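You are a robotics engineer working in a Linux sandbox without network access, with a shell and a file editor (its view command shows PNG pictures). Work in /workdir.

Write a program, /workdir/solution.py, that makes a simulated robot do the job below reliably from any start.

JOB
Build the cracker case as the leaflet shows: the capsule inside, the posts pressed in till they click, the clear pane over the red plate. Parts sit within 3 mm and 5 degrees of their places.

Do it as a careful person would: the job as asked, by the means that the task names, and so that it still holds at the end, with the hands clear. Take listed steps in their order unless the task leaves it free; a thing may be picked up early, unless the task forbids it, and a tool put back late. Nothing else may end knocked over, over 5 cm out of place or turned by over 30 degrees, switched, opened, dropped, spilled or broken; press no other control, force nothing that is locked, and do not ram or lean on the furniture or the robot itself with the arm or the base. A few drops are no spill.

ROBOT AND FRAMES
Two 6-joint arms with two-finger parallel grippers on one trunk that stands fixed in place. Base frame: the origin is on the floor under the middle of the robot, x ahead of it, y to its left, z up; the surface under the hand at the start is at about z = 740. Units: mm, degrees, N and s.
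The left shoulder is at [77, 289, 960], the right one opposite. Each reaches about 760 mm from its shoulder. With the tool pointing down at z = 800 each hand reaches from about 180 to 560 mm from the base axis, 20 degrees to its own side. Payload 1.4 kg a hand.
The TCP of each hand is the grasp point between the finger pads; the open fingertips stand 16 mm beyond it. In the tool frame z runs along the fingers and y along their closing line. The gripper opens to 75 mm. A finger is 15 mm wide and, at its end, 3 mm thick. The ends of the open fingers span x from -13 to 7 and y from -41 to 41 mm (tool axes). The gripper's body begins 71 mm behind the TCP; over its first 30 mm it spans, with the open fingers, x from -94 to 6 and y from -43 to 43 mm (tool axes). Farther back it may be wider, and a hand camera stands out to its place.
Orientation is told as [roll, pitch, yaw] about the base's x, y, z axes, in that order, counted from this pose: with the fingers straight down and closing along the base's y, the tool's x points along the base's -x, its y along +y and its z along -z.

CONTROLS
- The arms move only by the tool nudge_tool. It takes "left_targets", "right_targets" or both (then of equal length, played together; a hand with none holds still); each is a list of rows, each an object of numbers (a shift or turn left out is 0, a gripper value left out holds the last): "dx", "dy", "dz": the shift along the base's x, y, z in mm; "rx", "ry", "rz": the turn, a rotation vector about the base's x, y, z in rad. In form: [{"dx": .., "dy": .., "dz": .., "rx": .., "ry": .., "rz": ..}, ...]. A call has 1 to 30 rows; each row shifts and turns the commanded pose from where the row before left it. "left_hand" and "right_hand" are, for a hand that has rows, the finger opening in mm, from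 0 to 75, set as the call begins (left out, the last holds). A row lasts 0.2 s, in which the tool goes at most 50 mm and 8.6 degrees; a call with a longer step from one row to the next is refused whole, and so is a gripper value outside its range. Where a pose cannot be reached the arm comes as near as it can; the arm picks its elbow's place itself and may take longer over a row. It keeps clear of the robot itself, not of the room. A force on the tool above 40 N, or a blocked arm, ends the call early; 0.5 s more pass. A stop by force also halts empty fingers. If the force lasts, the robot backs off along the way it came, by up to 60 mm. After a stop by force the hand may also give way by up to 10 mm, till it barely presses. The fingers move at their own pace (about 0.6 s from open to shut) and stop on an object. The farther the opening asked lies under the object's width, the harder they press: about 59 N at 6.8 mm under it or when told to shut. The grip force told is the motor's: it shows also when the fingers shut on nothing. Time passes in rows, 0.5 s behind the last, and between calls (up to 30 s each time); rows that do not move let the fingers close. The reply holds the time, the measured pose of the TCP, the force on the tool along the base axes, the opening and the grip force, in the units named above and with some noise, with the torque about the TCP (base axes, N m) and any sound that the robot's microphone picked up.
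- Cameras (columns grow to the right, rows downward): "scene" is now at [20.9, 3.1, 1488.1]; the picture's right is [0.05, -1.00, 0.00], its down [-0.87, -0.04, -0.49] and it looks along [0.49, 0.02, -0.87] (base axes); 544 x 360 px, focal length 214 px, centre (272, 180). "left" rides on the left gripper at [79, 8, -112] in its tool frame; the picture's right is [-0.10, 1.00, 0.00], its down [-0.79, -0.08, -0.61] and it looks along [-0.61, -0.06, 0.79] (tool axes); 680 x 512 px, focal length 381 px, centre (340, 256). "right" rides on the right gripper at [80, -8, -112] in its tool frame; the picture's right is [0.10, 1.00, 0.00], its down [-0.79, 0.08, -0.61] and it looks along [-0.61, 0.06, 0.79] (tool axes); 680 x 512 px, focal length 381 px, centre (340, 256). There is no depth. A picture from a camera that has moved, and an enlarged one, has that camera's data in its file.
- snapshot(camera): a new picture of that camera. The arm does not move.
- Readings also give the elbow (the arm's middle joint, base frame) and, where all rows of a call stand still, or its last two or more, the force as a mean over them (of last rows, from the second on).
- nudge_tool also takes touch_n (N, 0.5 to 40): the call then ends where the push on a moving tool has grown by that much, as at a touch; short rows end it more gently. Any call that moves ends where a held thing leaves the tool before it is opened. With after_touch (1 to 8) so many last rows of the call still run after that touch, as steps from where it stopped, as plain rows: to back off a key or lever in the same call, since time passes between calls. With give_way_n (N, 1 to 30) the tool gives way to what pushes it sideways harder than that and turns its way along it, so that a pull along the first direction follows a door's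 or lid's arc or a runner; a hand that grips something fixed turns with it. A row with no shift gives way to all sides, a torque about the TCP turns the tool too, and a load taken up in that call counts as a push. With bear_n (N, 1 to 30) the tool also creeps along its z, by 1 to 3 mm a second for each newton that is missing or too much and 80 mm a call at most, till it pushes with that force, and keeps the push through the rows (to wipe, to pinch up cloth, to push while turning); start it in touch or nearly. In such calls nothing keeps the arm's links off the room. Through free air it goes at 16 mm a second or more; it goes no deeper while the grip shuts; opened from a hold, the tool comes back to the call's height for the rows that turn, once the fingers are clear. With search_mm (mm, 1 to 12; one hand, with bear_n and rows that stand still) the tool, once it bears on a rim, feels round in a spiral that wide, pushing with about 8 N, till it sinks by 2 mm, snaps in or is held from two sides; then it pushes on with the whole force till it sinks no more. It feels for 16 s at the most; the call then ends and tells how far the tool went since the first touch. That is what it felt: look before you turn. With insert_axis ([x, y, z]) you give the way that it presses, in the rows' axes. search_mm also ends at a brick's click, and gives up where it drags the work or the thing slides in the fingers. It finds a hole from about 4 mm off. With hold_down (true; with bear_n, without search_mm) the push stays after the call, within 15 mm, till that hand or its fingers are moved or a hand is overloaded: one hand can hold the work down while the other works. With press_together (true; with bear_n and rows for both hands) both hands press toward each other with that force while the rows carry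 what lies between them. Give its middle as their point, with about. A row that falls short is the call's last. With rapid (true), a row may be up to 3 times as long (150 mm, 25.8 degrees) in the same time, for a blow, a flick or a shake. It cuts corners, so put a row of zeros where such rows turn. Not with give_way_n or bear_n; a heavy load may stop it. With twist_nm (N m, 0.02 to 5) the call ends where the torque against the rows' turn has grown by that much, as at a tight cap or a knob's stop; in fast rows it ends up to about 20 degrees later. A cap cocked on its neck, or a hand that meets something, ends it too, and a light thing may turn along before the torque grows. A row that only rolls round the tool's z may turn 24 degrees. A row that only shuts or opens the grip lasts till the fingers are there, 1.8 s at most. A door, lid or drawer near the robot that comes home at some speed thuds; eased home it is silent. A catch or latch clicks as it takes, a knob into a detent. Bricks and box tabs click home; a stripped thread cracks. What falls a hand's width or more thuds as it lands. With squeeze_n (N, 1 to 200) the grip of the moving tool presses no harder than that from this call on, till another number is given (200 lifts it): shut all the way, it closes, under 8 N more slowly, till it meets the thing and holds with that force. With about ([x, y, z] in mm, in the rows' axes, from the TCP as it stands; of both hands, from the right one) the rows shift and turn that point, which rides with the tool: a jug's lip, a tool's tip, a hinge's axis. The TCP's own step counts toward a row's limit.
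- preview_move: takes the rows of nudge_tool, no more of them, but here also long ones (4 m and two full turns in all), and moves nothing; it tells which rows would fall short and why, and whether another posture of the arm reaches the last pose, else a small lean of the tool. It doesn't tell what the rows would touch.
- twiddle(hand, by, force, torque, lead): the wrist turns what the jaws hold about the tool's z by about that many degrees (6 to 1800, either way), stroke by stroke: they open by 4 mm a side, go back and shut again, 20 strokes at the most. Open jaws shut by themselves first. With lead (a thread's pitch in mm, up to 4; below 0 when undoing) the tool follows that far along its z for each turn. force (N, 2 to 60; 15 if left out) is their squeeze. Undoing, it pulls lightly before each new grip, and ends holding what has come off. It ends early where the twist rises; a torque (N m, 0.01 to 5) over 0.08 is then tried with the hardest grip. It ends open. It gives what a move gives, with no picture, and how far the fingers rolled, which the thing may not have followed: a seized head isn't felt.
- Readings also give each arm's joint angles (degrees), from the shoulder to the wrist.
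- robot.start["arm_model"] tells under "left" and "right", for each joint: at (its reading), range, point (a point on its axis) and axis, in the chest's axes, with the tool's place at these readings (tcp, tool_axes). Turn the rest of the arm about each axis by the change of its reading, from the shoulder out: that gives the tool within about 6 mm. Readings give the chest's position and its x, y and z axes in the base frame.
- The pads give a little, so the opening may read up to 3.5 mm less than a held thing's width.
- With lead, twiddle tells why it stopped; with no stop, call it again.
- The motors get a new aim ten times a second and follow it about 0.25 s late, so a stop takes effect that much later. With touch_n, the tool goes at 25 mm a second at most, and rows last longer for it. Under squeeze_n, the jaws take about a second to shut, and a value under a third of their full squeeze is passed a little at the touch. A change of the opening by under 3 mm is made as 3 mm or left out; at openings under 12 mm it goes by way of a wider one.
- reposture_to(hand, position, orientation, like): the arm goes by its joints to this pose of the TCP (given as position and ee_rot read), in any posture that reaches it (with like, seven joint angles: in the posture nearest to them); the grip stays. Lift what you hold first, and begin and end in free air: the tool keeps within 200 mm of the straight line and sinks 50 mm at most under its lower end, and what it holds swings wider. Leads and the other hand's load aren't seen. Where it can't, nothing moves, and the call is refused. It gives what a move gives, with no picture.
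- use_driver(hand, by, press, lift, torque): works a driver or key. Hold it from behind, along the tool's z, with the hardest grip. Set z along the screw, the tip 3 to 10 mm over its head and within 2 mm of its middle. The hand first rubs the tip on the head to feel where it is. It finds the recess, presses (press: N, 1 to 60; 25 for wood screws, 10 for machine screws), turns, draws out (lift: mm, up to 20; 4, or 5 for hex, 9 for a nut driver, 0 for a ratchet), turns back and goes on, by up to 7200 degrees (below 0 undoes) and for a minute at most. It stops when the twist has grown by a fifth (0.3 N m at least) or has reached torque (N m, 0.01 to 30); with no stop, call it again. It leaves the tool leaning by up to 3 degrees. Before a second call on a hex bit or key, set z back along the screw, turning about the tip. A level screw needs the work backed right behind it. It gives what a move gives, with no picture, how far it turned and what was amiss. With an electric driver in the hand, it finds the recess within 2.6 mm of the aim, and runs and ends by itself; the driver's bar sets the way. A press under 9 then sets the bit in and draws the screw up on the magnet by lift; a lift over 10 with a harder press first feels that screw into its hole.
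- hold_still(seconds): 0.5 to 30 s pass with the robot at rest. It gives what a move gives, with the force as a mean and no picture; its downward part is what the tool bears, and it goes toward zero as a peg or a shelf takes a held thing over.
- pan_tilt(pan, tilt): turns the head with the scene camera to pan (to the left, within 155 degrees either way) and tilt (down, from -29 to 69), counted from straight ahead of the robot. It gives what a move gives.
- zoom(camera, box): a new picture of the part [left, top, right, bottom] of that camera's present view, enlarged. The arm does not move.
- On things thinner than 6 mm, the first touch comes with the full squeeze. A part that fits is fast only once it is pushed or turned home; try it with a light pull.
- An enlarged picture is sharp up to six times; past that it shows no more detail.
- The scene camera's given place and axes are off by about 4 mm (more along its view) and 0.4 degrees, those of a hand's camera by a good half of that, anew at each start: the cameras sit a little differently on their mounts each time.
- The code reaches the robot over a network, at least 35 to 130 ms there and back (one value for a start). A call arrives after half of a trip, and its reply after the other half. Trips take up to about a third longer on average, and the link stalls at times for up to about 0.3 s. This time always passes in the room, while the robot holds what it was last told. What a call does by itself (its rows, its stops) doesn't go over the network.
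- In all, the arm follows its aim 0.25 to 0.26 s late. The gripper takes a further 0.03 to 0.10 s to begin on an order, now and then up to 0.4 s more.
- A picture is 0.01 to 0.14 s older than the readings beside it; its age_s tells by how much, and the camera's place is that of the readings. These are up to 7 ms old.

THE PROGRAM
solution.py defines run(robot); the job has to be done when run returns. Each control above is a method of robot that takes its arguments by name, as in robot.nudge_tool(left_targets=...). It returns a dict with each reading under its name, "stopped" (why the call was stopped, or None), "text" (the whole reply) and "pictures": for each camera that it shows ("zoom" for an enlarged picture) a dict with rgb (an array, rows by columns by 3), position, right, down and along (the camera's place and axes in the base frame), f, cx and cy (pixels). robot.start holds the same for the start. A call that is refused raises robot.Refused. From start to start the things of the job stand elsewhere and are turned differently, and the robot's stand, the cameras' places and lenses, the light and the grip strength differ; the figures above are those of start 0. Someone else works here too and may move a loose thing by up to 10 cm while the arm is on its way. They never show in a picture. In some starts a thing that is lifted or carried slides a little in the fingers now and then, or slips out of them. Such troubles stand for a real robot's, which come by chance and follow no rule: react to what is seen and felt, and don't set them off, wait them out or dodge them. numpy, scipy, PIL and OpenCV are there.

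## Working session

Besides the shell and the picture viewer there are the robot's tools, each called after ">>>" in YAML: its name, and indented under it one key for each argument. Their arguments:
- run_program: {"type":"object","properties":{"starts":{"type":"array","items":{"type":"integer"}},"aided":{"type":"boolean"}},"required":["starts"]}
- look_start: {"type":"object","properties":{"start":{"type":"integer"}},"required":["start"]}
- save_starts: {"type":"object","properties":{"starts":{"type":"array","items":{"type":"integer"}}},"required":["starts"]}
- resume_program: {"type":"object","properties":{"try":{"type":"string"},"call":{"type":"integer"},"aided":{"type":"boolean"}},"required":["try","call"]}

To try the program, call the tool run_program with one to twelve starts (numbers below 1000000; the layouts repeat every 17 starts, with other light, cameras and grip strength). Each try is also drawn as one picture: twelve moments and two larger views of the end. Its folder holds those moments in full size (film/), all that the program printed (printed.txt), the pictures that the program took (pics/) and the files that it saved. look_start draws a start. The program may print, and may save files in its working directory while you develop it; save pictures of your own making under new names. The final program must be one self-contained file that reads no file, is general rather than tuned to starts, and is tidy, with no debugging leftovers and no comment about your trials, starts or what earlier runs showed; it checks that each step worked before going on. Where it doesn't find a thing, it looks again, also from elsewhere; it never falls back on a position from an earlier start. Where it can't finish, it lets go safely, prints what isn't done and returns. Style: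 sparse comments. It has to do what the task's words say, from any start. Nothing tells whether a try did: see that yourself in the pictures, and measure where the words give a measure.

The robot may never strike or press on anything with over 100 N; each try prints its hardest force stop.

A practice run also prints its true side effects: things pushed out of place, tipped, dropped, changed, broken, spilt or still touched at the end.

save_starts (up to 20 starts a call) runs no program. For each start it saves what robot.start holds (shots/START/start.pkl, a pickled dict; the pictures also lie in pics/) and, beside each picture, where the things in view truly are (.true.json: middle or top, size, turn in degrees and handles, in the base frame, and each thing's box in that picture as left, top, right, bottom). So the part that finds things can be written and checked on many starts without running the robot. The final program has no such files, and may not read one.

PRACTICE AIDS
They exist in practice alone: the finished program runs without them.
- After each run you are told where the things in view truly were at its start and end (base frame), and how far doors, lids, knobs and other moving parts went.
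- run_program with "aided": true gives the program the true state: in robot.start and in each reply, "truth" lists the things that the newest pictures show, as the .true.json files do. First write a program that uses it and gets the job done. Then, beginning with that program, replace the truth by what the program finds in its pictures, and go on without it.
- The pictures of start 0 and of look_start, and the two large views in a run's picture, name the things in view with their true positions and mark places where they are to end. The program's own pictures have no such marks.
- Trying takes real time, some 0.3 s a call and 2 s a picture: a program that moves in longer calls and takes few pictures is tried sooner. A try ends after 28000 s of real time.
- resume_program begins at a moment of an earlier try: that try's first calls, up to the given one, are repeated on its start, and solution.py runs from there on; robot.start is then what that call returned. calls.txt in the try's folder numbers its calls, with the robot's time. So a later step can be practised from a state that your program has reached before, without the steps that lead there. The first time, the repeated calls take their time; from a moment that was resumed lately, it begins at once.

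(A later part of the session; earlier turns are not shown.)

```bash
cd /workdir && sed -n 1520,1910p final_solution.py
```

```text
    def take(self, parts, places):
        """Picks up one of the parts, unless one is held already; returns the arm that holds it and its place."""
        parts, places = self.left_over(parts, places)
        for arm in self.arms:
            if arm.held:
                return self.assign(arm, places)
        part, arm, grasp, place = self.choose(parts, places)
        kind = KINDS[part.shape]
        self.hover(arm, part, grasp, kind.lift, kind.opening)
        self.close_on(arm, part, grasp, kind.width)
        lift = max(kind.lift, (kind.entry + 12) * (np.hypot(*(part.at - self.plinth.at)[:2]) < 110))
        self.taken_from = part.pose
        self.hold(arm, part, grasp)
        arm.line(raised(arm.hand.pose, lift), 8)
        self.check_hold(arm)
        return self.assign(arm, [place])

    def assign(self, arm, places):
        """The arm that puts the held part in, and the turned place; hands the part over if that is easier."""
        part, other = arm.held, self.other(arm)
        kind, hold = KINDS[part.shape], inv(arm.load)[None]
        cost = self.putting(arm, part, places, hold)
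        if cost.min() > HAND_OVER:
            onward = self.putting(other, part, places, kind.grasps) + passing_costs(arm.side, kind, hold)
            if onward.min() < cost.min():
                self.hand_over(arm, other, kind.grasps[onward.min((0, 1)).argmin()])
                arm, cost = other, onward
        if not np.isfinite(cost.min()):
            raise Failed('the place of %s is out of reach' % part.name)
        n, k, _ = np.unravel_index(cost.argmin(), cost.shape)
        return arm, places[n] @ kind.turns[k]

    def hand_over(self, giver, taker, grasp):
        part, hold = giver.held, inv(giver.load)
        kind = KINDS[part.shape]
        cost = (meeting_costs(giver.side, kind, hold[None]) + meeting_costs(taker.side, kind, grasp[None]))[:, 0]
        use, obstacles = np.argsort(cost)[:200], Obstacles(self.fixtures + self.boxes())
        room = np.minimum(obstacles.clearance(self.balls(giver, joints(giver.side, MEETINGS[use] @ hold)), 80.0),
                          obstacles.clearance(self.balls(taker, joints(taker.side, MEETINGS[use] @ grasp)), 80.0))
        meeting = MEETINGS[use[np.argmin(cost[use] + crowding(room - 25) + self.whim(len(use)))]]
        self.park(taker)
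        self.travel(giver, meeting @ hold)
        self.check_hold(giver)
        self.travel(taker, raised(part.pose @ grasp, kind.lift + 10), kind.opening + 10)
        self.look([], self.arms)
        taker.line(raised(part.pose @ grasp, kind.lift - 6))
        self.close_on(taker, part, grasp, kind.width)
        self.hold(taker, part, grasp)
        giver.held = None
        giver.grip(kind.opening + 10)
        giver.line(raised(giver.hand.pose, kind.lift), 8)
        self.check_hold(taker)
        self.park(giver)

    def check_hold(self, arm):
        if arm.width < KINDS[arm.held.shape].width * 0.5 - 0.5:
            raise Failed(arm.held.name + ' has slipped out')

    def measure(self, arm, cameras=None):
        """Where the held part is, in the plinth's frame."""
        part = arm.held
        self.check_hold(arm)
        self.look([part, self.plinth], cameras or [arm], search=[part])
        return inv(self.plinth.pose) @ part.pose

    def hand_for(self, arm, pose):
        return self.plinth.pose @ pose @ inv(arm.load)

    def line_up(self, arm, pose, point, near, cameras=None, tries=4):
        """Moves the held part to a pose over the plinth, till a point of it is seen that near."""
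        for k in range(tries):
            arm.approach(self.hand_for(arm, pose))
            off = inv(pose) @ self.measure(arm, cameras)
            miss = apply(off, point) - point
            if np.linalg.norm(miss[:2]) < near * (1 + 0.15 * k) and abs(miss[2]) < 3.5 and apart(off, np.eye(4))[1] < 1.5:
                return
        if np.linalg.norm(miss) > 6 or apart(off, np.eye(4))[1] > 4:
            raise Failed(arm.held.name + ' cannot be lined up')

    def lower(self, arm, pose, force, step=4.0):
        """Lowers the held part straight to a pose's height, and bears on it with a force."""
        part = arm.held
        drop = part.at[2] - (self.plinth.pose @ pose)[2, 3]
        path, point = arm.path_to(raised(arm.hand.pose, -drop), step), part.at - (0, 0, drop)
        path = path + arm.lead(path[-1] - arm.q)
        bearing = arm.push(path[-1], point, (0, 0, -force))
        arm.play(np.vstack([path, path[-1] + np.linspace(0, 1, int(force / 4) + 2)[1:, None] * bearing]))
        return path[-1], point

    def release(self, arm, place):
        """Lets go of the held part in its place."""
        part, kind = arm.held, KINDS[arm.held.shape]
        arm.held, part.parent = None, self.plinth
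        part.put(place, kind.play)
        arm.play([arm.q + arm.bias] * 2)
        arm.grip(kind.width + 14, 3)
        arm.line(raised(arm.hand.pose, kind.lift), 8)

    def confirm(self, part, place, cameras, near=3.0):
        """Checks that a part sits in its place."""
        try:
            self.look([part, self.plinth], cameras)
        except Failed:
            if part not in self.panes:
                self.lose(part, part.at[2])
            raise
        if np.greater(apart(place, part.T), (near, 4)).any():
            raise Failed(part.name + ' does not sit in its place')
        self.placed.append(part)

    def lose(self, part, z):
        pose = flat(*part.at[:2], z, yaw_of(part.pose))
        part.parent = None
        part.put(pose, FOUND)
        self.lost.append(part)

    def set_capsule(self):
        arm, place = self.take([self.capsule], [CAPSULE_PLACE])
        self.enter(arm, place, self.bring(arm, place, 7), 7, 2)
        self.release(arm, place)
        self.confirm(self.capsule, place, [arm])

    def bring(self, arm, place, depth, watched=False):
        """Carries the held part over its place; returns the cameras that see it there."""
        self.travel(arm, self.hand_for(arm, raised(place, depth + 20)))
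        cameras = [arm]
        if watched:
            below = arm.held.at - (0, 0, arm.held.shape.radius - 60)
            cameras = self.watch(arm, flat(*below, yaw_of(arm.hand.pose)), self.hand_for(arm, place))
        self.plinth.loosen(PUSHED)
        self.measure(arm, cameras)
        return cameras

    def enter(self, arm, place, cameras, depth, force):
        """Lines the held part up over a hole and lowers it till it has gone in."""
        part, point = arm.held, (0, 0, arm.held.shape.corners[:, 2].min())
        for aside in ((0, 0), (0, 0), (1.5, 0), (-1.5, 0), (0, 1.5), (0, -1.5)):
            self.line_up(arm, shift(*aside, depth + 6) @ place, point, 1.1, cameras)
            seat = self.lower(arm, place, force)
            height = (inv(self.plinth.pose) @ part.pose)[2, 3] - place[2, 3]
            if height < depth * 0.55:
                return seat
            arm.line(raised(arm.hand.pose, 8), free=False)
        raise Failed(part.name + ' does not go in')

    def left_over(self, parts, places):
        """The parts that aren't in place yet, and the places that are still empty."""
        done = [part.T[:3, 3] for part in parts if part in self.placed]
        return ([part for part in parts if part not in self.placed],
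                [place for place in places if all(np.linalg.norm(place[:3, 3] - at) > 40 for at in done)])

    def set_post(self):
        arm, place = self.take(self.posts, POST_PLACES)
        cameras = self.bring(arm, place, TENON, True)
        try:
            seat, point = self.enter(arm, place, cameras, TENON, 4)
            for force in (17, 23, 29, 34):
                arm.play(seat + np.linspace(force - 6, force, 2)[:, None] * arm.push(seat, point, (0, 0, -1)))
        except Clicked:
            self.placed.append(arm.held)
            self.release(arm, place)
            self.look([], [arm])
        else:
            raise Failed('a post does not click')

    def set_pane(self, shape, places):
        arm, place = self.take([pane for pane in self.panes if pane.shape is shape], places)
        self.insert_pane(arm, place)

    def insert_pane(self, arm, place):
        """Rubs one lower corner along its post into the slot, swings the other end into its own, and lowers the pane."""
        pane = arm.held
        if pane.T[0, 0] < 0:
            pane.T = pane.T @ turn('z', 180)
            pane.cov = block_diag(*[np.diag([-1, -1, 1])] * 2) @ pane.cov @ block_diag(*[np.diag([-1, -1, 1])] * 2)
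            place = place @ turn('z', 180)
        near, far, aside = np.array([PANE / 2, 0, 0]), np.array([-PANE / 2, 0, 0]), 0.0

        def slanted(x, depth, slant):
            return place @ shift(x, aside, POST_HEIGHT - depth) @ turn('y', slant) @ shift(-PANE / 2)

        def angles(pose):
            return arm.reading_for(self.hand_for(arm, pose))

        def ends():
            pose = inv(place) @ self.measure(arm, cameras)
            return apply(pose, [near, far])

        self.travel(arm, self.hand_for(arm, slanted(54, -22, 7)))
        cameras = self.watch(arm, self.plinth.pose @ raised(place, POST_HEIGHT + 10), self.hand_for(arm, place))
        self.plinth.loosen(PUSHED)
        pane.loosen(SLID, inv(pane.T))
        ends()
        for _ in range(4):
            self.line_up(arm, slanted(54, 7, 7), near, 2.5, cameras)
            along, across = (self.plinth.pose @ place)[:3, :2].T
            corner, goal = apply(pane.pose, near), angles(slanted(66, 7, 7))
            press = arm.lead(goal - arm.q) + arm.push(goal, corner, 0.5 * along)
            wave = np.interp(np.arange(1, 22), (0, 2, 5, 9, 13, 18, 21), (0, 0.55, -0.8, 1.05, -1.3, 1.3, 0))
            arm.play(np.vstack([np.linspace(arm.told, goal + press, 4)[1:],
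                                goal + press + wave[:, None] * arm.push(goal, corner, across)]))
            x, y, _ = ends()[0]
            if 61.6 < x < 66 and abs(y) < 5.5:
                break
            aside -= 2.5 * np.sign(y)
            arm.line(shift(*-10 * along) @ arm.hand.pose, free=False)
        else:
            raise Failed(pane.name + ' does not find its slot')
        aside = 0.5 * y
        for depth, width in ((19, 0), (19, 0.35), (21, 0.5), (23, 0.6), (25, 0.7)):
            goal = angles(slanted(65, depth, 4))
            goal += arm.lead(goal - arm.q) + arm.push(goal, corner, 0.5 * along)
            wave = np.interp(np.arange(1, 14 if width else 2), (0, 3, 9, 13), (0, 1, -1, 0))
            arm.play(np.vstack([np.linspace(arm.told, goal, 3 if width else 6)[1:],
                                goal + wave[:, None] * arm.push(goal, corner, (0, 0, 0), (0, 0, width))]))
            first, second = ends()
            if second[2] < POST_HEIGHT - 3.5 and abs(second[1] - first[1]) < 3.5:
                break
        else:
            raise Failed(pane.name + ' does not find its second slot')
        arm.line(self.hand_for(arm, raised(place, POST_HEIGHT - 30)), 4, free=False)
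        if np.abs(ends()[:, 1]).max() > 5.5:
            raise Failed(pane.name + ' has left its slots')
        arm.line(self.hand_for(arm, raised(place, 10)), 8, free=False)
        for force in (2, 4, 6):
            self.lower(arm, place, force)
            _, y, height = np.abs(ends()).max(0)
            if height < 4:
                break
        if y > 6 or height > 10:
            raise Failed(pane.name + ' does not go down')
        self.release(arm, place)
        self.confirm(pane, place, cameras)

    def set_cover(self, part, place, depth):
        arm, place = self.take([part], [place])
        cameras = self.bring(arm, place, depth, True)
        self.enter(arm, place, cameras, depth, 2)
        self.release(arm, place)
        self.confirm(part, place, cameras, 2.2)

    def slide(self, arm, base, goal, drag):
        """Drags a thing that the hand grips over the table to a pose."""
        hold, point = inv(base.pose) @ arm.hand.pose, base.at.copy()
        way = (goal - base.pose)[:3, 3]
        distance, angle = apart(base.pose, goal)
        poses = between(base.pose, goal, int(max(distance / 40, angle / 15)) + 1)
        lead = arm.push(arm.q, point, drag * way / max(distance, 30)) + arm.lead(arm.reading_for(goal @ hold) - arm.q)
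        for pose in [*poses, goal, goal]:
            path = arm.path_to(pose @ hold, 6)
            arm.play(path + lead)
            base.T = arm.hand.pose @ inv(hold)
            lead = lead + 0.6 * np.clip(path[-1] - arm.q, -3, 3)
            distance, angle = apart(base.pose, goal)
            if distance < 5 and angle < 3:
                break
        arm.play([arm.q + 0.3 * lead] * 2)
        base.put(flat(*(arm.hand.pose @ inv(hold))[:2, 3], goal[2, 3], yaw_of(arm.hand.pose @ inv(hold))), FOUND)

    def plan_rack(self):
        return rack_place(self.rack, self.panes, self.boxes(*self.group(self.rack), *self.group(self.plinth), *self.posts), self.edge)

    def place_plinth(self):
        rack = self.plan_rack()
        blue, clear = ([rack @ pane.T for pane in self.panes if pane.shape is shape] for shape in (BLUE_PANE, CLEAR_PANE))
        jobs = [(KINDS[POST], [post.pose for post in self.posts], POST_PLACES), (KINDS[BLUE_PANE], blue, PANE_PLACES[1:]),
                (KINDS[CLEAR_PANE], clear, PANE_PLACES[:1]), (KINDS[FRAME], [self.frame.pose], [FRAME_PLACE]),
                (KINDS[LID], [self.lid.pose], [LID_PLACE])]
        grasps, tilts = ring_grasps()
        goal = work_place(self.plinth, jobs, self.boxes(*self.group(self.plinth)) + boxes_of(self.rack, rack), self.edge,
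                          lambda pose: (tilts + self.dragging(self.plinth, pose, grasps, 70)).min())
        if np.allclose(goal, self.plinth.pose):
            return
        cost = tilts + self.dragging(self.plinth, goal, grasps, 70)
        side, k = np.unravel_index(cost.argmin(), cost.shape)
        arm, grasp = self.arms[side], grasps[k]
        self.hover(arm, self.plinth, grasp, 44, 70)
        self.close_on(arm, self.plinth, grasp, 50, 6)
        self.slide(arm, self.plinth, goal, 4.5)
        arm.grip(70, 3)
        arm.line(raised(arm.hand.pose, 48), 8)
        self.look([self.plinth], [arm], search=[self.plinth])

    def draw_rack(self):
        """Draws the pane holder a little nearer by one of its panes, if they are hard to reach."""
        if self.rack_goal is None:
            self.rack_goal = self.plan_rack()
        goal, kind = self.rack_goal, KINDS[BLUE_PANE]
        if np.less(apart(goal, self.rack.pose), (8, 4)).all():
            return
        cost = np.array([self.dragging(self.rack, goal, pane.T @ kind.grasps, kind.opening) + kind.costs + abs(pane.T[1, 3]) / 100
                         + [self.room(arm, pane, pane.pose @ kind.grasps, kind.opening) for arm in self.arms] for pane in self.panes])
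        n, side, k = np.unravel_index(cost.argmin(), cost.shape)
        pane, arm, grasp = self.panes[n], self.arms[side], kind.grasps[k]
        if np.isfinite(cost.min()):
            self.hover(arm, pane, grasp, kind.lift, kind.opening)
            self.close_on(arm, pane, grasp, kind.width)
            self.slide(arm, self.rack, goal, 2.5)
            arm.grip(kind.opening, 3)
            arm.line(raised(arm.hand.pose, kind.lift), 8)
            for pane in self.panes:
                pane.loosen(FLOPPED)
            self.look([self.rack], [arm], search=[self.rack])

    def rise(self, arm):
        """Lifts the hand straight up till it is clear, with what it holds; an empty hand opens first."""
        part = arm.held
        if part and arm.width < KINDS[part.shape].width * 0.5 - 0.5:
            arm.held = None
            self.lose(part, self.taken_from[2, 3])
        if not arm.held and arm.opening < arm.width + 2:
            arm.grip(arm.width + 16)
        heights = np.arange(0, 170, 8.0)
        q = joints(arm.side, raised(arm.hand.pose, heights))
        room = np.minimum(self.obstacles(arm).clearance(self.balls(arm, q)), 12)
        room[1:][np.maximum.accumulate(leeway(q[1:]) < 0)] = -99
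        if room.argmax():
            arm.line(raised(arm.hand.pose, heights[room.argmax()]), free=False)

    def free_spot(self, arm):
        """A place on the table for the held part."""
        z = TABLE - arm.held.shape.corners[:, 2].min()
        places = flat(*grid(np.arange(self.edge + 70, 600, 25), range(-400, 401, 25), z, range(0, 360, 30)))
        q = joints(arm.side, np.array([places, raised(places, 45)]) @ inv(arm.load))
        obstacles = Obstacles([fixture for fixture in self.fixtures if fixture is not TABLE_TOP] + self.boxes())
        return places[np.argmin(strain(q).sum(0) + crowding(obstacles.clearance(self.balls(arm, q[0])) - 12))]

    def set_down(self, arm, place):
        kind, pose = KINDS[arm.held.shape], place @ inv(arm.load)
        self.travel(arm, raised(pose, kind.lift))
        arm.approach(raised(pose, kind.lift - 10))
        arm.line(pose, 4, free=False)
        arm.held.attach(None, FOUND)
        arm.held = None
        arm.grip(kind.opening)
        arm.line(raised(arm.hand.pose, kind.lift), 8)

    def withdraw(self):
        """Takes the hands clear; a held part goes back to where it came from, or else onto the table."""
        for arm in sorted(self.arms, key=lambda arm: arm.held is not None):
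            for failures in range(3):
                try:
                    arm.resync()
                    self.rise(arm)
                    if arm.held:
                        self.set_down(arm, self.free_spot(arm) if failures else self.taken_from)
                    self.park(arm)
                    break
                except self.troubles as reason:
                    print('While withdrawing:', reason)

    def attempt(self, step, *arguments):
        """Does a step; after a mishap it frees the hands, looks at the whole table again and tries anew."""
        count = len(self.placed)
        for self.mishaps in range(TRIES):
            try:
                for arm in self.arms * bool(self.mishaps):
                    arm.resync()
                    self.rise(arm)
                if self.mishaps or not self.edge:
                    self.survey()
                if len(self.placed) == count:
                    step(*arguments)
                return True
            except self.troubles as reason:
                print('Mishap:', reason)
        return False

    def build(self):
        """Goes through the leaflet's steps; returns those that aren't done."""
        steps = [('the capsule', self.set_capsule), (None, self.place_plinth)]
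        steps += [('a post', self.set_post)] * 4 + [(None, self.draw_rack)]
        steps += [('a blue pane', self.set_pane, BLUE_PANE, PANE_PLACES[1:])] * 3
        steps += [('the clear pane', self.set_pane, CLEAR_PANE, PANE_PLACES[:1]),
                  ('the top frame', self.set_cover, self.frame, FRAME_PLACE, SKIRT),
                  ('the lid', self.set_cover, self.lid, LID_PLACE, PLUG)]
        for arm in self.arms:
            arm.resync()
        while steps and (self.attempt(*steps[0][1:]) or not steps[0][0]):
            steps.pop(0)
        return [name for name, *_ in steps if name]


def run(robot):
    job = Job(robot)
    missing = job.build()
    job.withdraw()
    print('Not done: ' + ', '.join(missing) if missing else 'The cracker case is built.')
```

View /workdir/runs/040_start140/film.png

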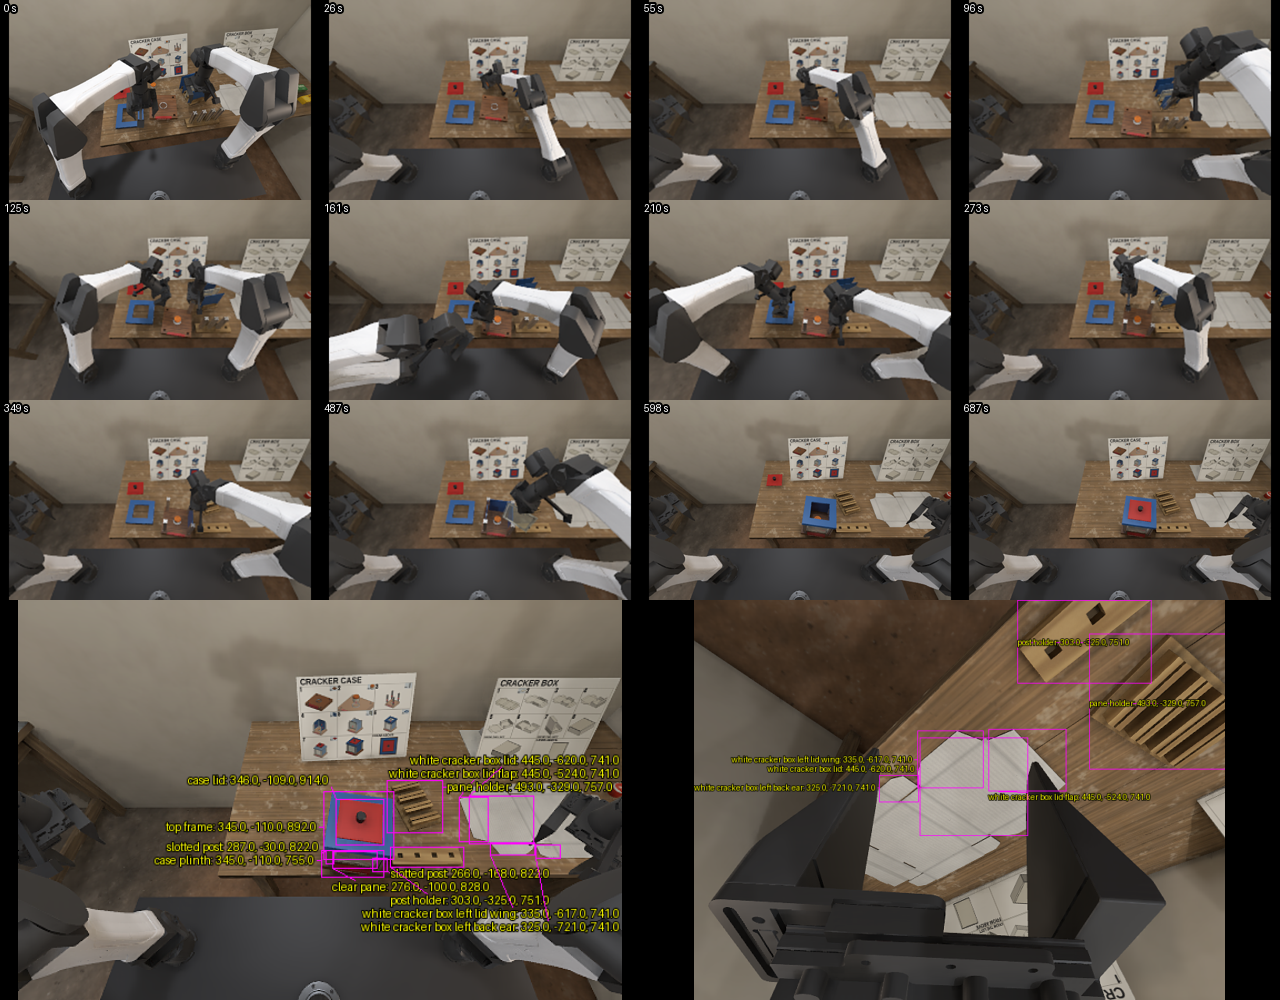

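```bash
cd /workdir && ls runs/040_start137 runs/040_start137/film; ls runs/040_start137/pics | tail -5; ls runs | grep 040; cat runs/040_start140/printed.txt; grep -c snap runs/040_start*/calls.txt; tail -5 runs/040_start140/calls.txt
```

```text
runs/040_start137:
calls.txt
film
film.png
pics
printed.txt
solution.py

runs/040_start137/film:
00_0s.png
01_25s.png
02_57s.png
03_87s.png
04_111s.png
05_148s.png
06_192s.png
07_248s.png
08_308s.png
09_407s.png
10_508s.png
11_594s.png
361_right.png
366_left.json
366_left.png
367_right.json
367_right.png
040_start137
040_start138
040_start140
040_start141
040_start143
040_start145
040_start146
040_start147
040_start148
040_start150
040_start152
Mishap: the lid is not seen where it was
Mishap: the left arm was stopped: stopped in row 6 (left hand): the held thing left the tool; the commanded pose is now the measured one
The cracker case is built.
runs/040_start137/calls.txt:131
runs/040_start138/calls.txt:132
runs/040_start140/calls.txt:149
runs/040_start141/calls.txt:138
runs/040_start143/calls.txt:123
runs/040_start145/calls.txt:136
runs/040_start146/calls.txt:137
runs/040_start147/calls.txt:124
runs/040_start148/calls.txt:144
runs/040_start150/calls.txt:135
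runs/040_start152/calls.txt:136
390 674.1 s nudge_tool
391 680.6 s nudge_tool
392 681.4 s reposture_to
393 682.8 s nudge_tool
394 687.4 s nudge_tool
```

>>> run_program:
  starts: [153,173,210,161,166,168,190,227,178,183,185,170]

```text
start 153: the program ran to its end; ended at 660 s after 371 calls; force stops 0; side effects: none; picture: runs/041_start153/film.png
truly, at the start (base frame, mm): case plinth middle [524.0, -29.0, 755.0], turned 154.0 degrees; blue pane middle [576.0, -266.0, 814.0], turned -85.0 degrees; blue pane middle [441.0, -277.0, 814.0], turned -85.0 degrees; blue pane middle [531.0, -270.0, 814.0], turned -85.0 degrees; clear pane middle [486.0, -273.0, 814.0], turned -85.0 degrees; drying capsule middle [311.0, -65.0, 756.0], turned 99.0 degrees; top frame middle [399.0, 218.0, 750.0], turned 164.0 degrees; case lid middle [654.0, 306.0, 758.0], turned -67.0 degrees; slotted post middle [353.0, -143.0, 820.0], turned -98.0 degrees; slotted post middle [346.0, -195.0, 820.0], turned -98.0 degrees; slotted post middle [339.0, -246.0, 820.0], turned -98.0 degrees; slotted post middle [331.0, -298.0, 820.0], turned -98.0 degrees; white cracker box left lid wing middle [335.0, -517.0, 741.0], turned to 0.0 degrees (shut 90.0, open 0.0); white cracker box left back ear middle [325.0, -621.0, 741.0], turned to 0.0 degrees (shut 90.0, open 0.0); white cracker box lid middle [445.0, -520.0, 741.0], turned to 0.0 degrees (shut 90.0, open 0.0); white cracker box lid flap middle [445.0, -424.0, 741.0], turned to 0.0 degrees (shut 90.0, open 0.0)
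truly, at the end (base frame, mm): case plinth middle [349.0, -12.0, 755.0], turned 177.0 degrees; blue pane middle [280.0, -9.0, 828.0], turned -93.0 degrees; top frame middle [350.0, -12.0, 892.0], turned 86.0 degrees; case lid middle [350.0, -12.0, 914.0], turned -93.0 degrees; slotted post middle [275.0, -78.0, 822.0], turned -93.0 degrees; slotted post middle [284.0, 62.0, 822.0], turned -94.0 degrees; white cracker box left lid wing middle [335.0, -517.0, 741.0], turned to 0.0 degrees (shut 90.0, open 0.0); white cracker box left back ear middle [325.0, -621.0, 741.0], turned to 0.0 degrees (shut 90.0, open 0.0); white cracker box lid flap middle [445.0, -424.0, 741.0], turned to 0.0 degrees (shut 90.0, open 0.0); white cracker box lid middle [445.0, -520.0, 741.0], turned to 0.0 degrees (shut 90.0, open 0.0); post holder middle [341.0, -221.0, 751.0], turned -98.0 degrees; white cracker box back wall middle [445.0, -621.0, 741.0], turned to -0.0 degrees (shut 90.0, open 0.0); white cracker box left side middle [324.0, -727.0, 741.0], turned to 0.0 degrees (shut 90.0, open 0.0); pane holder middle [467.0, -279.0, 757.0], turned -100.0 degrees
truly, parts that move: white cracker box left lid wing turns from 90 (shut) to 0 (open) degrees: 0 at the start, 0 to 0 on the way, 0 at the end; white cracker box left back ear turns from 90 (shut) to 0 (open) degrees: 0 at the start, 0 to 0 on the way, 0 at the end; white cracker box lid turns from 90 (shut) to 0 (open) degrees: 0 at the start, 0 to 0 on the way, 0 at the end; white cracker box lid flap turns from 90 (shut) to 0 (open) degrees: 0 at the start, 0 to 0 on the way, 0 at the end; white cracker box right lid wing turns from 90 (shut) to 0 (open) degrees: 0 at the start, 0 to 0 on the way, 0 at the end; white cracker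 box back wall turns from 90 (shut) to 0 (open) degrees: -0 at the start, -0 to -0 on the way, -0 at the end; white cracker box left side turns from 90 (shut) to 0 (open) degrees: 0 at the start, 0 to 0 on the way, 0 at the end
Mishap: the top frame is not seen where it was
The cracker case is built.

start 173: the program ran to its end; ended at 668 s after 378 calls; force stops 0; side effects: none; picture: runs/041_start173/film.png
truly, at the start (base frame, mm): case plinth middle [534.0, -98.0, 755.0], turned 1.0 degrees; blue pane middle [620.0, -331.0, 814.0], turned -113.0 degrees; blue pane middle [495.0, -279.0, 814.0], turned -113.0 degrees; blue pane middle [578.0, -313.0, 814.0], turned -113.0 degrees; clear pane middle [537.0, -296.0, 814.0], turned -113.0 degrees; drying capsule middle [346.0, -70.0, 756.0], turned 81.0 degrees; top frame middle [367.0, 135.0, 750.0], turned 174.0 degrees; case lid middle [653.0, 238.0, 758.0], turned 48.0 degrees; slotted post middle [321.0, -158.0, 820.0], turned -76.0 degrees; slotted post middle [334.0, -209.0, 820.0], turned -76.0 degrees; slotted post middle [346.0, -259.0, 820.0], turned -76.0 degrees; slotted post middle [359.0, -310.0, 820.0], turned -76.0 degrees; white cracker box left lid wing middle [335.0, -567.0, 741.0], turned to 0.0 degrees (shut 90.0, open 0.0); white cracker box left back ear middle [325.0, -671.0, 741.0], turned to 0.0 degrees (shut 90.0, open 0.0); white cracker box lid flap middle [445.0, -474.0, 741.0], turned to 0.0 degrees (shut 90.0, open 0.0); white cracker box lid middle [445.0, -570.0, 741.0], turned to 0.0 degrees (shut 90.0, open 0.0)
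truly, at the end (base frame, mm): case plinth middle [456.0, -71.0, 755.0], turned -10.0 degrees; blue pane middle [387.0, -58.0, 828.0], turned -100.0 degrees; drying capsule middle [456.0, -70.0, 780.0], turned 73.0 degrees; top frame middle [456.0, -70.0, 892.0], turned 170.0 degrees; case lid middle [457.0, -70.0, 914.0], turned -10.0 degrees; slotted post middle [375.0, -127.0, 822.0], turned 170.0 degrees; slotted post middle [400.0, 11.0, 822.0], turned 80.0 degrees; white cracker box left lid wing middle [335.0, -567.0, 741.0], turned to 0.0 degrees (shut 90.0, open 0.0); white cracker box lid flap middle [445.0, -474.0, 741.0], turned to 0.0 degrees (shut 90.0, open 0.0); white cracker box left back ear middle [325.0, -671.0, 741.0], turned to 0.0 degrees (shut 90.0, open 0.0); post holder middle [340.0, -233.0, 751.0], turned -76.0 degrees; white cracker box lid middle [445.0, -570.0, 741.0], turned to 0.0 degrees (shut 90.0, open 0.0); white cracker box back wall middle [445.0, -671.0, 741.0], turned to -0.0 degrees (shut 90.0, open 0.0); white cracker box left side middle [324.0, -777.0, 741.0], turned to 0.0 degrees (shut 90.0, open 0.0); pane holder middle [522.0, -289.0, 757.0], turned -127.0 degrees
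truly, parts that move: white cracker box left lid wing turns from 90 (shut) to 0 (open) degrees: 0 at the start, 0 to 0 on the way, 0 at the end; white cracker box left back ear turns from 90 (shut) to 0 (open) degrees: 0 at the start, 0 to 0 on the way, 0 at the end; white cracker box lid flap turns from 90 (shut) to 0 (open) degrees: 0 at the start, 0 to 0 on the way, 0 at the end; white cracker box lid turns from 90 (shut) to 0 (open) degrees: 0 at the start, 0 to 0 on the way, 0 at the end; white cracker box right lid wing turns from 90 (shut) to 0 (open) degrees: 0 at the start, 0 to 0 on the way, 0 at the end; white cracker box back wall turns from 90 (shut) to 0 (open) degrees: -0 at the start, -0 to -0 on the way, -0 at the end; white cracker box left side turns from 90 (shut) to 0 (open) degrees: 0 at the start, 0 to 0 on the way, 0 at the end
The cracker case is built.

start 210: the program ran to its end; ended at 595 s after 354 calls; force stops 0; side effects: none; picture: runs/041_start210/film.png
truly, at the start (base frame, mm): case plinth middle [435.0, 135.0, 755.0], turned 177.0 degrees; blue pane middle [580.0, -180.0, 814.0], turned -101.0 degrees; blue pane middle [448.0, -153.0, 814.0], turned -101.0 degrees; blue pane middle [536.0, -171.0, 814.0], turned -101.0 degrees; clear pane middle [492.0, -162.0, 814.0], turned -101.0 degrees; drying capsule middle [553.0, -36.0, 756.0], turned -91.0 degrees; top frame middle [382.0, 351.0, 750.0], turned -96.0 degrees; case lid middle [559.0, 411.0, 758.0], turned 174.0 degrees; slotted post middle [325.0, -7.0, 820.0], turned -82.0 degrees; slotted post middle [332.0, -58.0, 820.0], turned -82.0 degrees; slotted post middle [339.0, -110.0, 820.0], turned -82.0 degrees; slotted post middle [346.0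, -161.0, 820.0], turned -82.0 degrees; white cracker box left lid wing middle [335.0, -417.0, 741.0], turned to 0.0 degrees (shut 90.0, open 0.0); white cracker box left back ear middle [325.0, -521.0, 741.0], turned to 0.0 degrees (shut 90.0, open 0.0); white cracker box lid middle [445.0, -420.0, 741.0], turned to 0.0 degrees (shut 90.0, open 0.0); white cracker box back wall middle [445.0, -521.0, 741.0], turned to -0.0 degrees (shut 90.0, open 0.0)
truly, at the end (base frame, mm): case plinth middle [453.0, 60.0, 755.0], turned -163.0 degrees; blue pane middle [387.0, 39.0, 828.0], turned -73.0 degrees; top frame middle [453.0, 60.0, 892.0], turned -73.0 degrees; case lid middle [453.0, 60.0, 914.0], turned 107.0 degrees; slotted post middle [366.0, 106.0, 822.0], turned -73.0 degrees; slotted post middle [407.0, -28.0, 822.0], turned -163.0 degrees; white cracker box left back ear middle [325.0, -521.0, 741.0], turned to 0.0 degrees (shut 90.0, open 0.0); white cracker box left lid wing middle [335.0, -417.0, 741.0], turned to 0.0 degrees (shut 90.0, open 0.0); white cracker box left side middle [325.0, -627.0, 741.0], turned to 0.0 degrees (shut 90.0, open 0.0); white cracker box back wall middle [445.0, -521.0, 741.0], turned to -0.0 degrees (shut 90.0, open 0.0); white cracker box lid middle [445.0, -420.0, 741.0], turned to 0.0 degrees (shut 90.0, open 0.0); white cracker box left front ear middle [325.0, -734.0, 741.0], turned to -0.0 degrees (shut 90.0, open 0.0); white cracker box middle [445.0, -627.0, 741.0], turned 0.0 degrees; white cracker box lid flap middle [445.0, -324.0, 741.0], turned to 0.0 degrees (shut 90.0, open 0.0)
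truly, parts that move: white cracker box left lid wing turns from 90 (shut) to 0 (open) degrees: 0 at the start, 0 to 0 on the way, 0 at the end; white cracker box left back ear turns from 90 (shut) to 0 (open) degrees: 0 at the start, 0 to 0 on the way, 0 at the end; white cracker box lid turns from 90 (shut) to 0 (open) degrees: 0 at the start, 0 to 0 on the way, 0 at the end; white cracker box back wall turns from 90 (shut) to 0 (open) degrees: -0 at the start, -0 to -0 on the way, -0 at the end; white cracker box left side turns from 90 (shut) to 0 (open) degrees: 0 at the start, 0 to 0 on the way, 0 at the end; white cracker box lid flap turns from 90 (shut) to 0 (open) degrees: 0 at the start, 0 to 0 on the way, 0 at the end; white cracker box right lid wing turns from 90 (shut) to 0 (open) degrees: 0 at the start, 0 to 0 on the way, 0 at the end; white cracker box left front ear turns from 90 (shut) to 0 (open) degrees: -0 at the start, -0 to -0 on the way, -0 at the end
The cracker case is built.

start 161: the program ran to its end; ended at 637 s after 348 calls; force stops 0; side effects: none; picture: runs/041_start161/film.png
truly, at the start (base frame, mm): case plinth middle [457.0, -28.0, 755.0], turned 176.0 degrees; blue pane middle [624.0, -268.0, 814.0], turned -85.0 degrees; blue pane middle [489.0, -279.0, 814.0], turned -85.0 degrees; blue pane middle [579.0, -271.0, 814.0], turned -85.0 degrees; clear pane middle [534.0, -275.0, 814.0], turned -85.0 degrees; drying capsule middle [633.0, -53.0, 756.0], turned 40.0 degrees; top frame middle [387.0, 202.0, 750.0], turned -89.0 degrees; case lid middle [578.0, 255.0, 758.0], turned 90.0 degrees; slotted post middle [391.0, -252.0, 820.0], turned -106.0 degrees; slotted post middle [377.0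, -302.0, 820.0], turned -106.0 degrees; slotted post middle [363.0, -352.0, 820.0], turned -106.0 degrees; slotted post middle [349.0, -402.0, 820.0], turned -106.0 degrees; post holder middle [370.0, -327.0, 751.0], turned -106.0 degrees; pane holder middle [557.0, -273.0, 757.0], turned -85.0 degrees; white cracker box lid flap middle [445.0, -474.0, 741.0], turned to 0.0 degrees (shut 90.0, open 0.0); white cracker box left lid wing middle [335.0, -567.0, 741.0], turned to 0.0 degrees (shut 90.0, open 0.0)
truly, at the end (base frame, mm): case plinth middle [372.0, -9.0, 755.0], turned 166.0 degrees; blue pane middle [440.0, -26.0, 828.0], turned 76.0 degrees; blue pane middle [355.0, -78.0, 828.0], turned -14.0 degrees; blue pane middle [303.0, 7.0, 828.0], turned 76.0 degrees; clear pane middle [540.0, -170.0, 762.0], turned 29.0 degrees; drying capsule middle [372.0, -10.0, 780.0], turned 24.0 degrees; top frame middle [387.0, 202.0, 750.0], turned -89.0 degrees; case lid middle [578.0, 255.0, 758.0], turned 90.0 degrees; slotted post middle [320.0, 74.0, 822.0], turned -104.0 degrees; slotted post middle [287.0, -62.0, 822.0], turned 167.0 degrees; slotted post middle [456.0, 42.0, 822.0], turned -103.0 degrees; slotted post middle [423.0, -94.0, 822.0], turned -13.0 degrees; white cracker box left lid wing middle [335.0, -567.0, 741.0], turned to 0.0 degrees (shut 90.0, open 0.0); post holder middle [369.0, -327.0, 751.0], turned -106.0 degrees; white cracker box left back ear middle [325.0, -671.0, 741.0], turned to 0.0 degrees (shut 90.0, open 0.0); white cracker box lid flap middle [445.0, -474.0, 741.0], turned to 0.0 degrees (shut 90.0, open 0.0)
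truly, parts that move: white cracker box lid flap turns from 90 (shut) to 0 (open) degrees: 0 at the start, 0 to 0 on the way, 0 at the end; white cracker box left lid wing turns from 90 (shut) to 0 (open) degrees: 0 at the start, 0 to 0 on the way, 0 at the end; white cracker box left back ear turns from 90 (shut) to 0 (open) degrees: 0 at the start, 0 to 0 on the way, 0 at the end; white cracker box lid turns from 90 (shut) to 0 (open) degrees: 0 at the start, 0 to 0 on the way, 0 at the end; white cracker box right lid wing turns from 90 (shut) to 0 (open) degrees: 0 at the start, 0 to 0 on the way, 0 at the end
Mishap: the right arm was stopped: stopped in row 6 (right hand): the held thing left the tool; the commanded pose is now the measured one
Mishap: the clear pane is not seen where it was
Mishap: the clear pane is not seen where it was
Mishap: the plinth is not seen where it was
Mishap: the place of the clear pane is out of reach
Mishap: the place of the clear pane is out of reach
While withdrawing: a place is out of reach
Not done: the clear pane, the top frame, the lid

start 166: the program ran to its end; ended at 593 s after 347 calls; force stops 0; side effects: none; picture: runs/041_start166/film.png
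truly, at the start (base frame, mm): case plinth middle [449.0, 88.0, 755.0], turned -85.0 degrees; blue pane middle [625.0, -153.0, 814.0], turned -99.0 degrees; blue pane middle [492.0, -131.0, 814.0], turned -99.0 degrees; blue pane middle [581.0, -145.0, 814.0], turned -99.0 degrees; clear pane middle [536.0, -138.0, 814.0], turned -99.0 degrees; drying capsule middle [592.0, 151.0, 756.0], turned 26.0 degrees; top frame middle [377.0, 294.0, 750.0], turned -87.0 degrees; case lid middle [571.0, 278.0, 758.0], turned 2.0 degrees; slotted post middle [384.0, -58.0, 820.0], turned -81.0 degrees; slotted post middle [392.0, -110.0, 820.0], turned -81.0 degrees; slotted post middle [401.0, -161.0, 820.0], turned -81.0 degrees; slotted post middle [409.0, -212.0, 820.0], turned -81.0 degrees; white cracker box left lid wing middle [335.0, -417.0, 741.0], turned to 0.0 degrees (shut 90.0, open 0.0); white cracker box left back ear middle [325.0, -521.0, 741.0], turned to 0.0 degrees (shut 90.0, open 0.0); white cracker box lid middle [445.0, -420.0, 741.0], turned to 0.0 degrees (shut 90.0, open 0.0); white cracker box back wall middle [445.0, -521.0, 741.0], turned to -0.0 degrees (shut 90.0, open 0.0)
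truly, at the end (base frame, mm): case plinth middle [344.0, 68.0, 755.0], turned -84.0 degrees; clear pane middle [275.0, 61.0, 828.0], turned -84.0 degrees; drying capsule middle [344.0, 68.0, 780.0], turned 49.0 degrees; top frame middle [345.0, 69.0, 892.0], turned -84.0 degrees; case lid middle [345.0, 69.0, 914.0], turned 7.0 degrees; slotted post middle [268.0, 130.0, 822.0], turned 7.0 degrees; slotted post middle [282.0, -9.0, 822.0], turned 96.0 degrees; white cracker box left back ear middle [325.0, -521.0, 741.0], turned to 0.0 degrees (shut 90.0, open 0.0); white cracker box left lid wing middle [335.0, -417.0, 741.0], turned to 0.0 degrees (shut 90.0, open 0.0); white cracker box left side middle [324.0, -627.0, 741.0], turned to 0.0 degrees (shut 90.0, open 0.0); white cracker box lid middle [445.0, -420.0, 741.0], turned to 0.0 degrees (shut 90.0, open 0.0); white cracker box back wall middle [445.0, -521.0, 741.0], turned to -0.0 degrees (shut 90.0, open 0.0); white cracker box lid flap middle [445.0, -324.0, 741.0], turned to 0.0 degrees (shut 90.0, open 0.0); white cracker box middle [445.0, -627.0, 741.0], turned 0.0 degrees; white cracker box left front ear middle [324.0, -734.0, 741.0], turned to -0.0 degrees (shut 90.0, open 0.0)
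truly, parts that move: white cracker box left lid wing turns from 90 (shut) to 0 (open) degrees: 0 at the start, 0 to 0 on the way, 0 at the end; white cracker box left back ear turns from 90 (shut) to 0 (open) degrees: 0 at the start, 0 to 0 on the way, 0 at the end; white cracker box lid turns from 90 (shut) to 0 (open) degrees: 0 at the start, 0 to 0 on the way, 0 at the end; white cracker box back wall turns from 90 (shut) to 0 (open) degrees: -0 at the start, -0 to -0 on the way, -0 at the end; white cracker box left side turns from 90 (shut) to 0 (open) degrees: 0 at the start, 0 to 0 on the way, 0 at the end; white cracker box lid flap turns from 90 (shut) to 0 (open) degrees: 0 at the start, 0 to 0 on the way, 0 at the end; white cracker box right lid wing turns from 90 (shut) to 0 (open) degrees: 0 at the start, 0 to 0 on the way, 0 at the end; white cracker box left front ear turns from 90 (shut) to 0 (open) degrees: -0 at the start, -0 to -0 on the way, -0 at the end
The cracker case is built.

start 168: the program ran to its end; ended at 641 s after 351 calls; force stops 0; side effects: none; picture: runs/041_start168/film.png
truly, at the start (base frame, mm): case plinth middle [479.0, -36.0, 755.0], turned 64.0 degrees; blue pane middle [525.0, -277.0, 814.0], turned -106.0 degrees; blue pane middle [395.0, -240.0, 814.0], turned -106.0 degrees; blue pane middle [482.0, -265.0, 814.0], turned -106.0 degrees; clear pane middle [439.0, -252.0, 814.0], turned -106.0 degrees; drying capsule middle [271.0, 34.0, 756.0], turned 46.0 degrees; top frame middle [353.0, 202.0, 750.0], turned -9.0 degrees; case lid middle [533.0, 175.0, 758.0], turned -172.0 degrees; slotted post middle [285.0, -197.0, 820.0], turned -98.0 degrees; slotted post middle [277.0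, -249.0, 820.0], turned -98.0 degrees; slotted post middle [270.0, -300.0, 820.0], turned -98.0 degrees; slotted post middle [263.0, -352.0, 820.0], turned -98.0 degrees; post holder middle [274.0, -274.0, 751.0], turned -98.0 degrees; pane holder middle [460.0, -258.0, 757.0], turned -106.0 degrees; white cracker box lid flap middle [395.0, -474.0, 741.0], turned to 0.0 degrees (shut 90.0, open 0.0); white cracker box left lid wing middle [285.0, -567.0, 741.0], turned to 0.0 degrees (shut 90.0, open 0.0)
truly, at the end (base frame, mm): case plinth middle [295.0, -49.0, 755.0], turned 87.0 degrees; blue pane middle [224.0, -46.0, 828.0], turned -93.0 degrees; top frame middle [294.0, -48.0, 892.0], turned 177.0 degrees; case lid middle [294.0, -47.0, 914.0], turned 178.0 degrees; slotted post middle [221.0, -116.0, 822.0], turned 177.0 degrees; slotted post middle [227.0, 24.0, 822.0], turned -92.0 degrees; white cracker box left lid wing middle [285.0, -567.0, 741.0], turned to 0.0 degrees (shut 90.0, open 0.0); white cracker box lid flap middle [395.0, -474.0, 741.0], turned to 0.0 degrees (shut 90.0, open 0.0); post holder middle [273.0, -274.0, 751.0], turned -98.0 degrees; white cracker box lid middle [395.0, -570.0, 741.0], turned to 0.0 degrees (shut 90.0, open 0.0); white cracker box left back ear middle [275.0, -671.0, 741.0], turned to 0.0 degrees (shut 90.0, open 0.0); white cracker box back wall middle [395.0, -671.0, 741.0], turned to -0.0 degrees (shut 90.0, open 0.0); white cracker box right lid wing middle [506.0, -567.0, 741.0], turned to 0.0 degrees (shut 90.0, open 0.0); white cracker box left side middle [275.0, -777.0, 741.0], turned to 0.0 degrees (shut 90.0, open 0.0); pane holder middle [460.0, -258.0, 757.0], turned -106.0 degrees
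truly, parts that move: white cracker box lid flap turns from 90 (shut) to 0 (open) degrees: 0 at the start, 0 to 0 on the way, 0 at the end; white cracker box left lid wing turns from 90 (shut) to 0 (open) degrees: 0 at the start, 0 to 0 on the way, 0 at the end; white cracker box lid turns from 90 (shut) to 0 (open) degrees: 0 at the start, 0 to 0 on the way, 0 at the end; white cracker box left back ear turns from 90 (shut) to 0 (open) degrees: 0 at the start, 0 to 0 on the way, 0 at the end; white cracker box right lid wing turns from 90 (shut) to 0 (open) degrees: 0 at the start, 0 to 0 on the way, 0 at the end; white cracker box back wall turns from 90 (shut) to 0 (open) degrees: -0 at the start, -0 to -0 on the way, -0 at the end; white cracker box left side turns from 90 (shut) to 0 (open) degrees: 0 at the start, 0 to 0 on the way, 0 at the end
Mishap: the left arm was stopped: stopped in row 8 (left hand): the held thing left the tool; the commanded pose is now the measured one
Mishap: the left arm was stopped: stopped in row 6 (left hand): the held thing left the tool; the commanded pose is now the measured one
The cracker case is built.

start 190: the program ran to its end; ended at 627 s after 358 calls; force stops 0; side effects: none; picture: runs/041_start190/film.png
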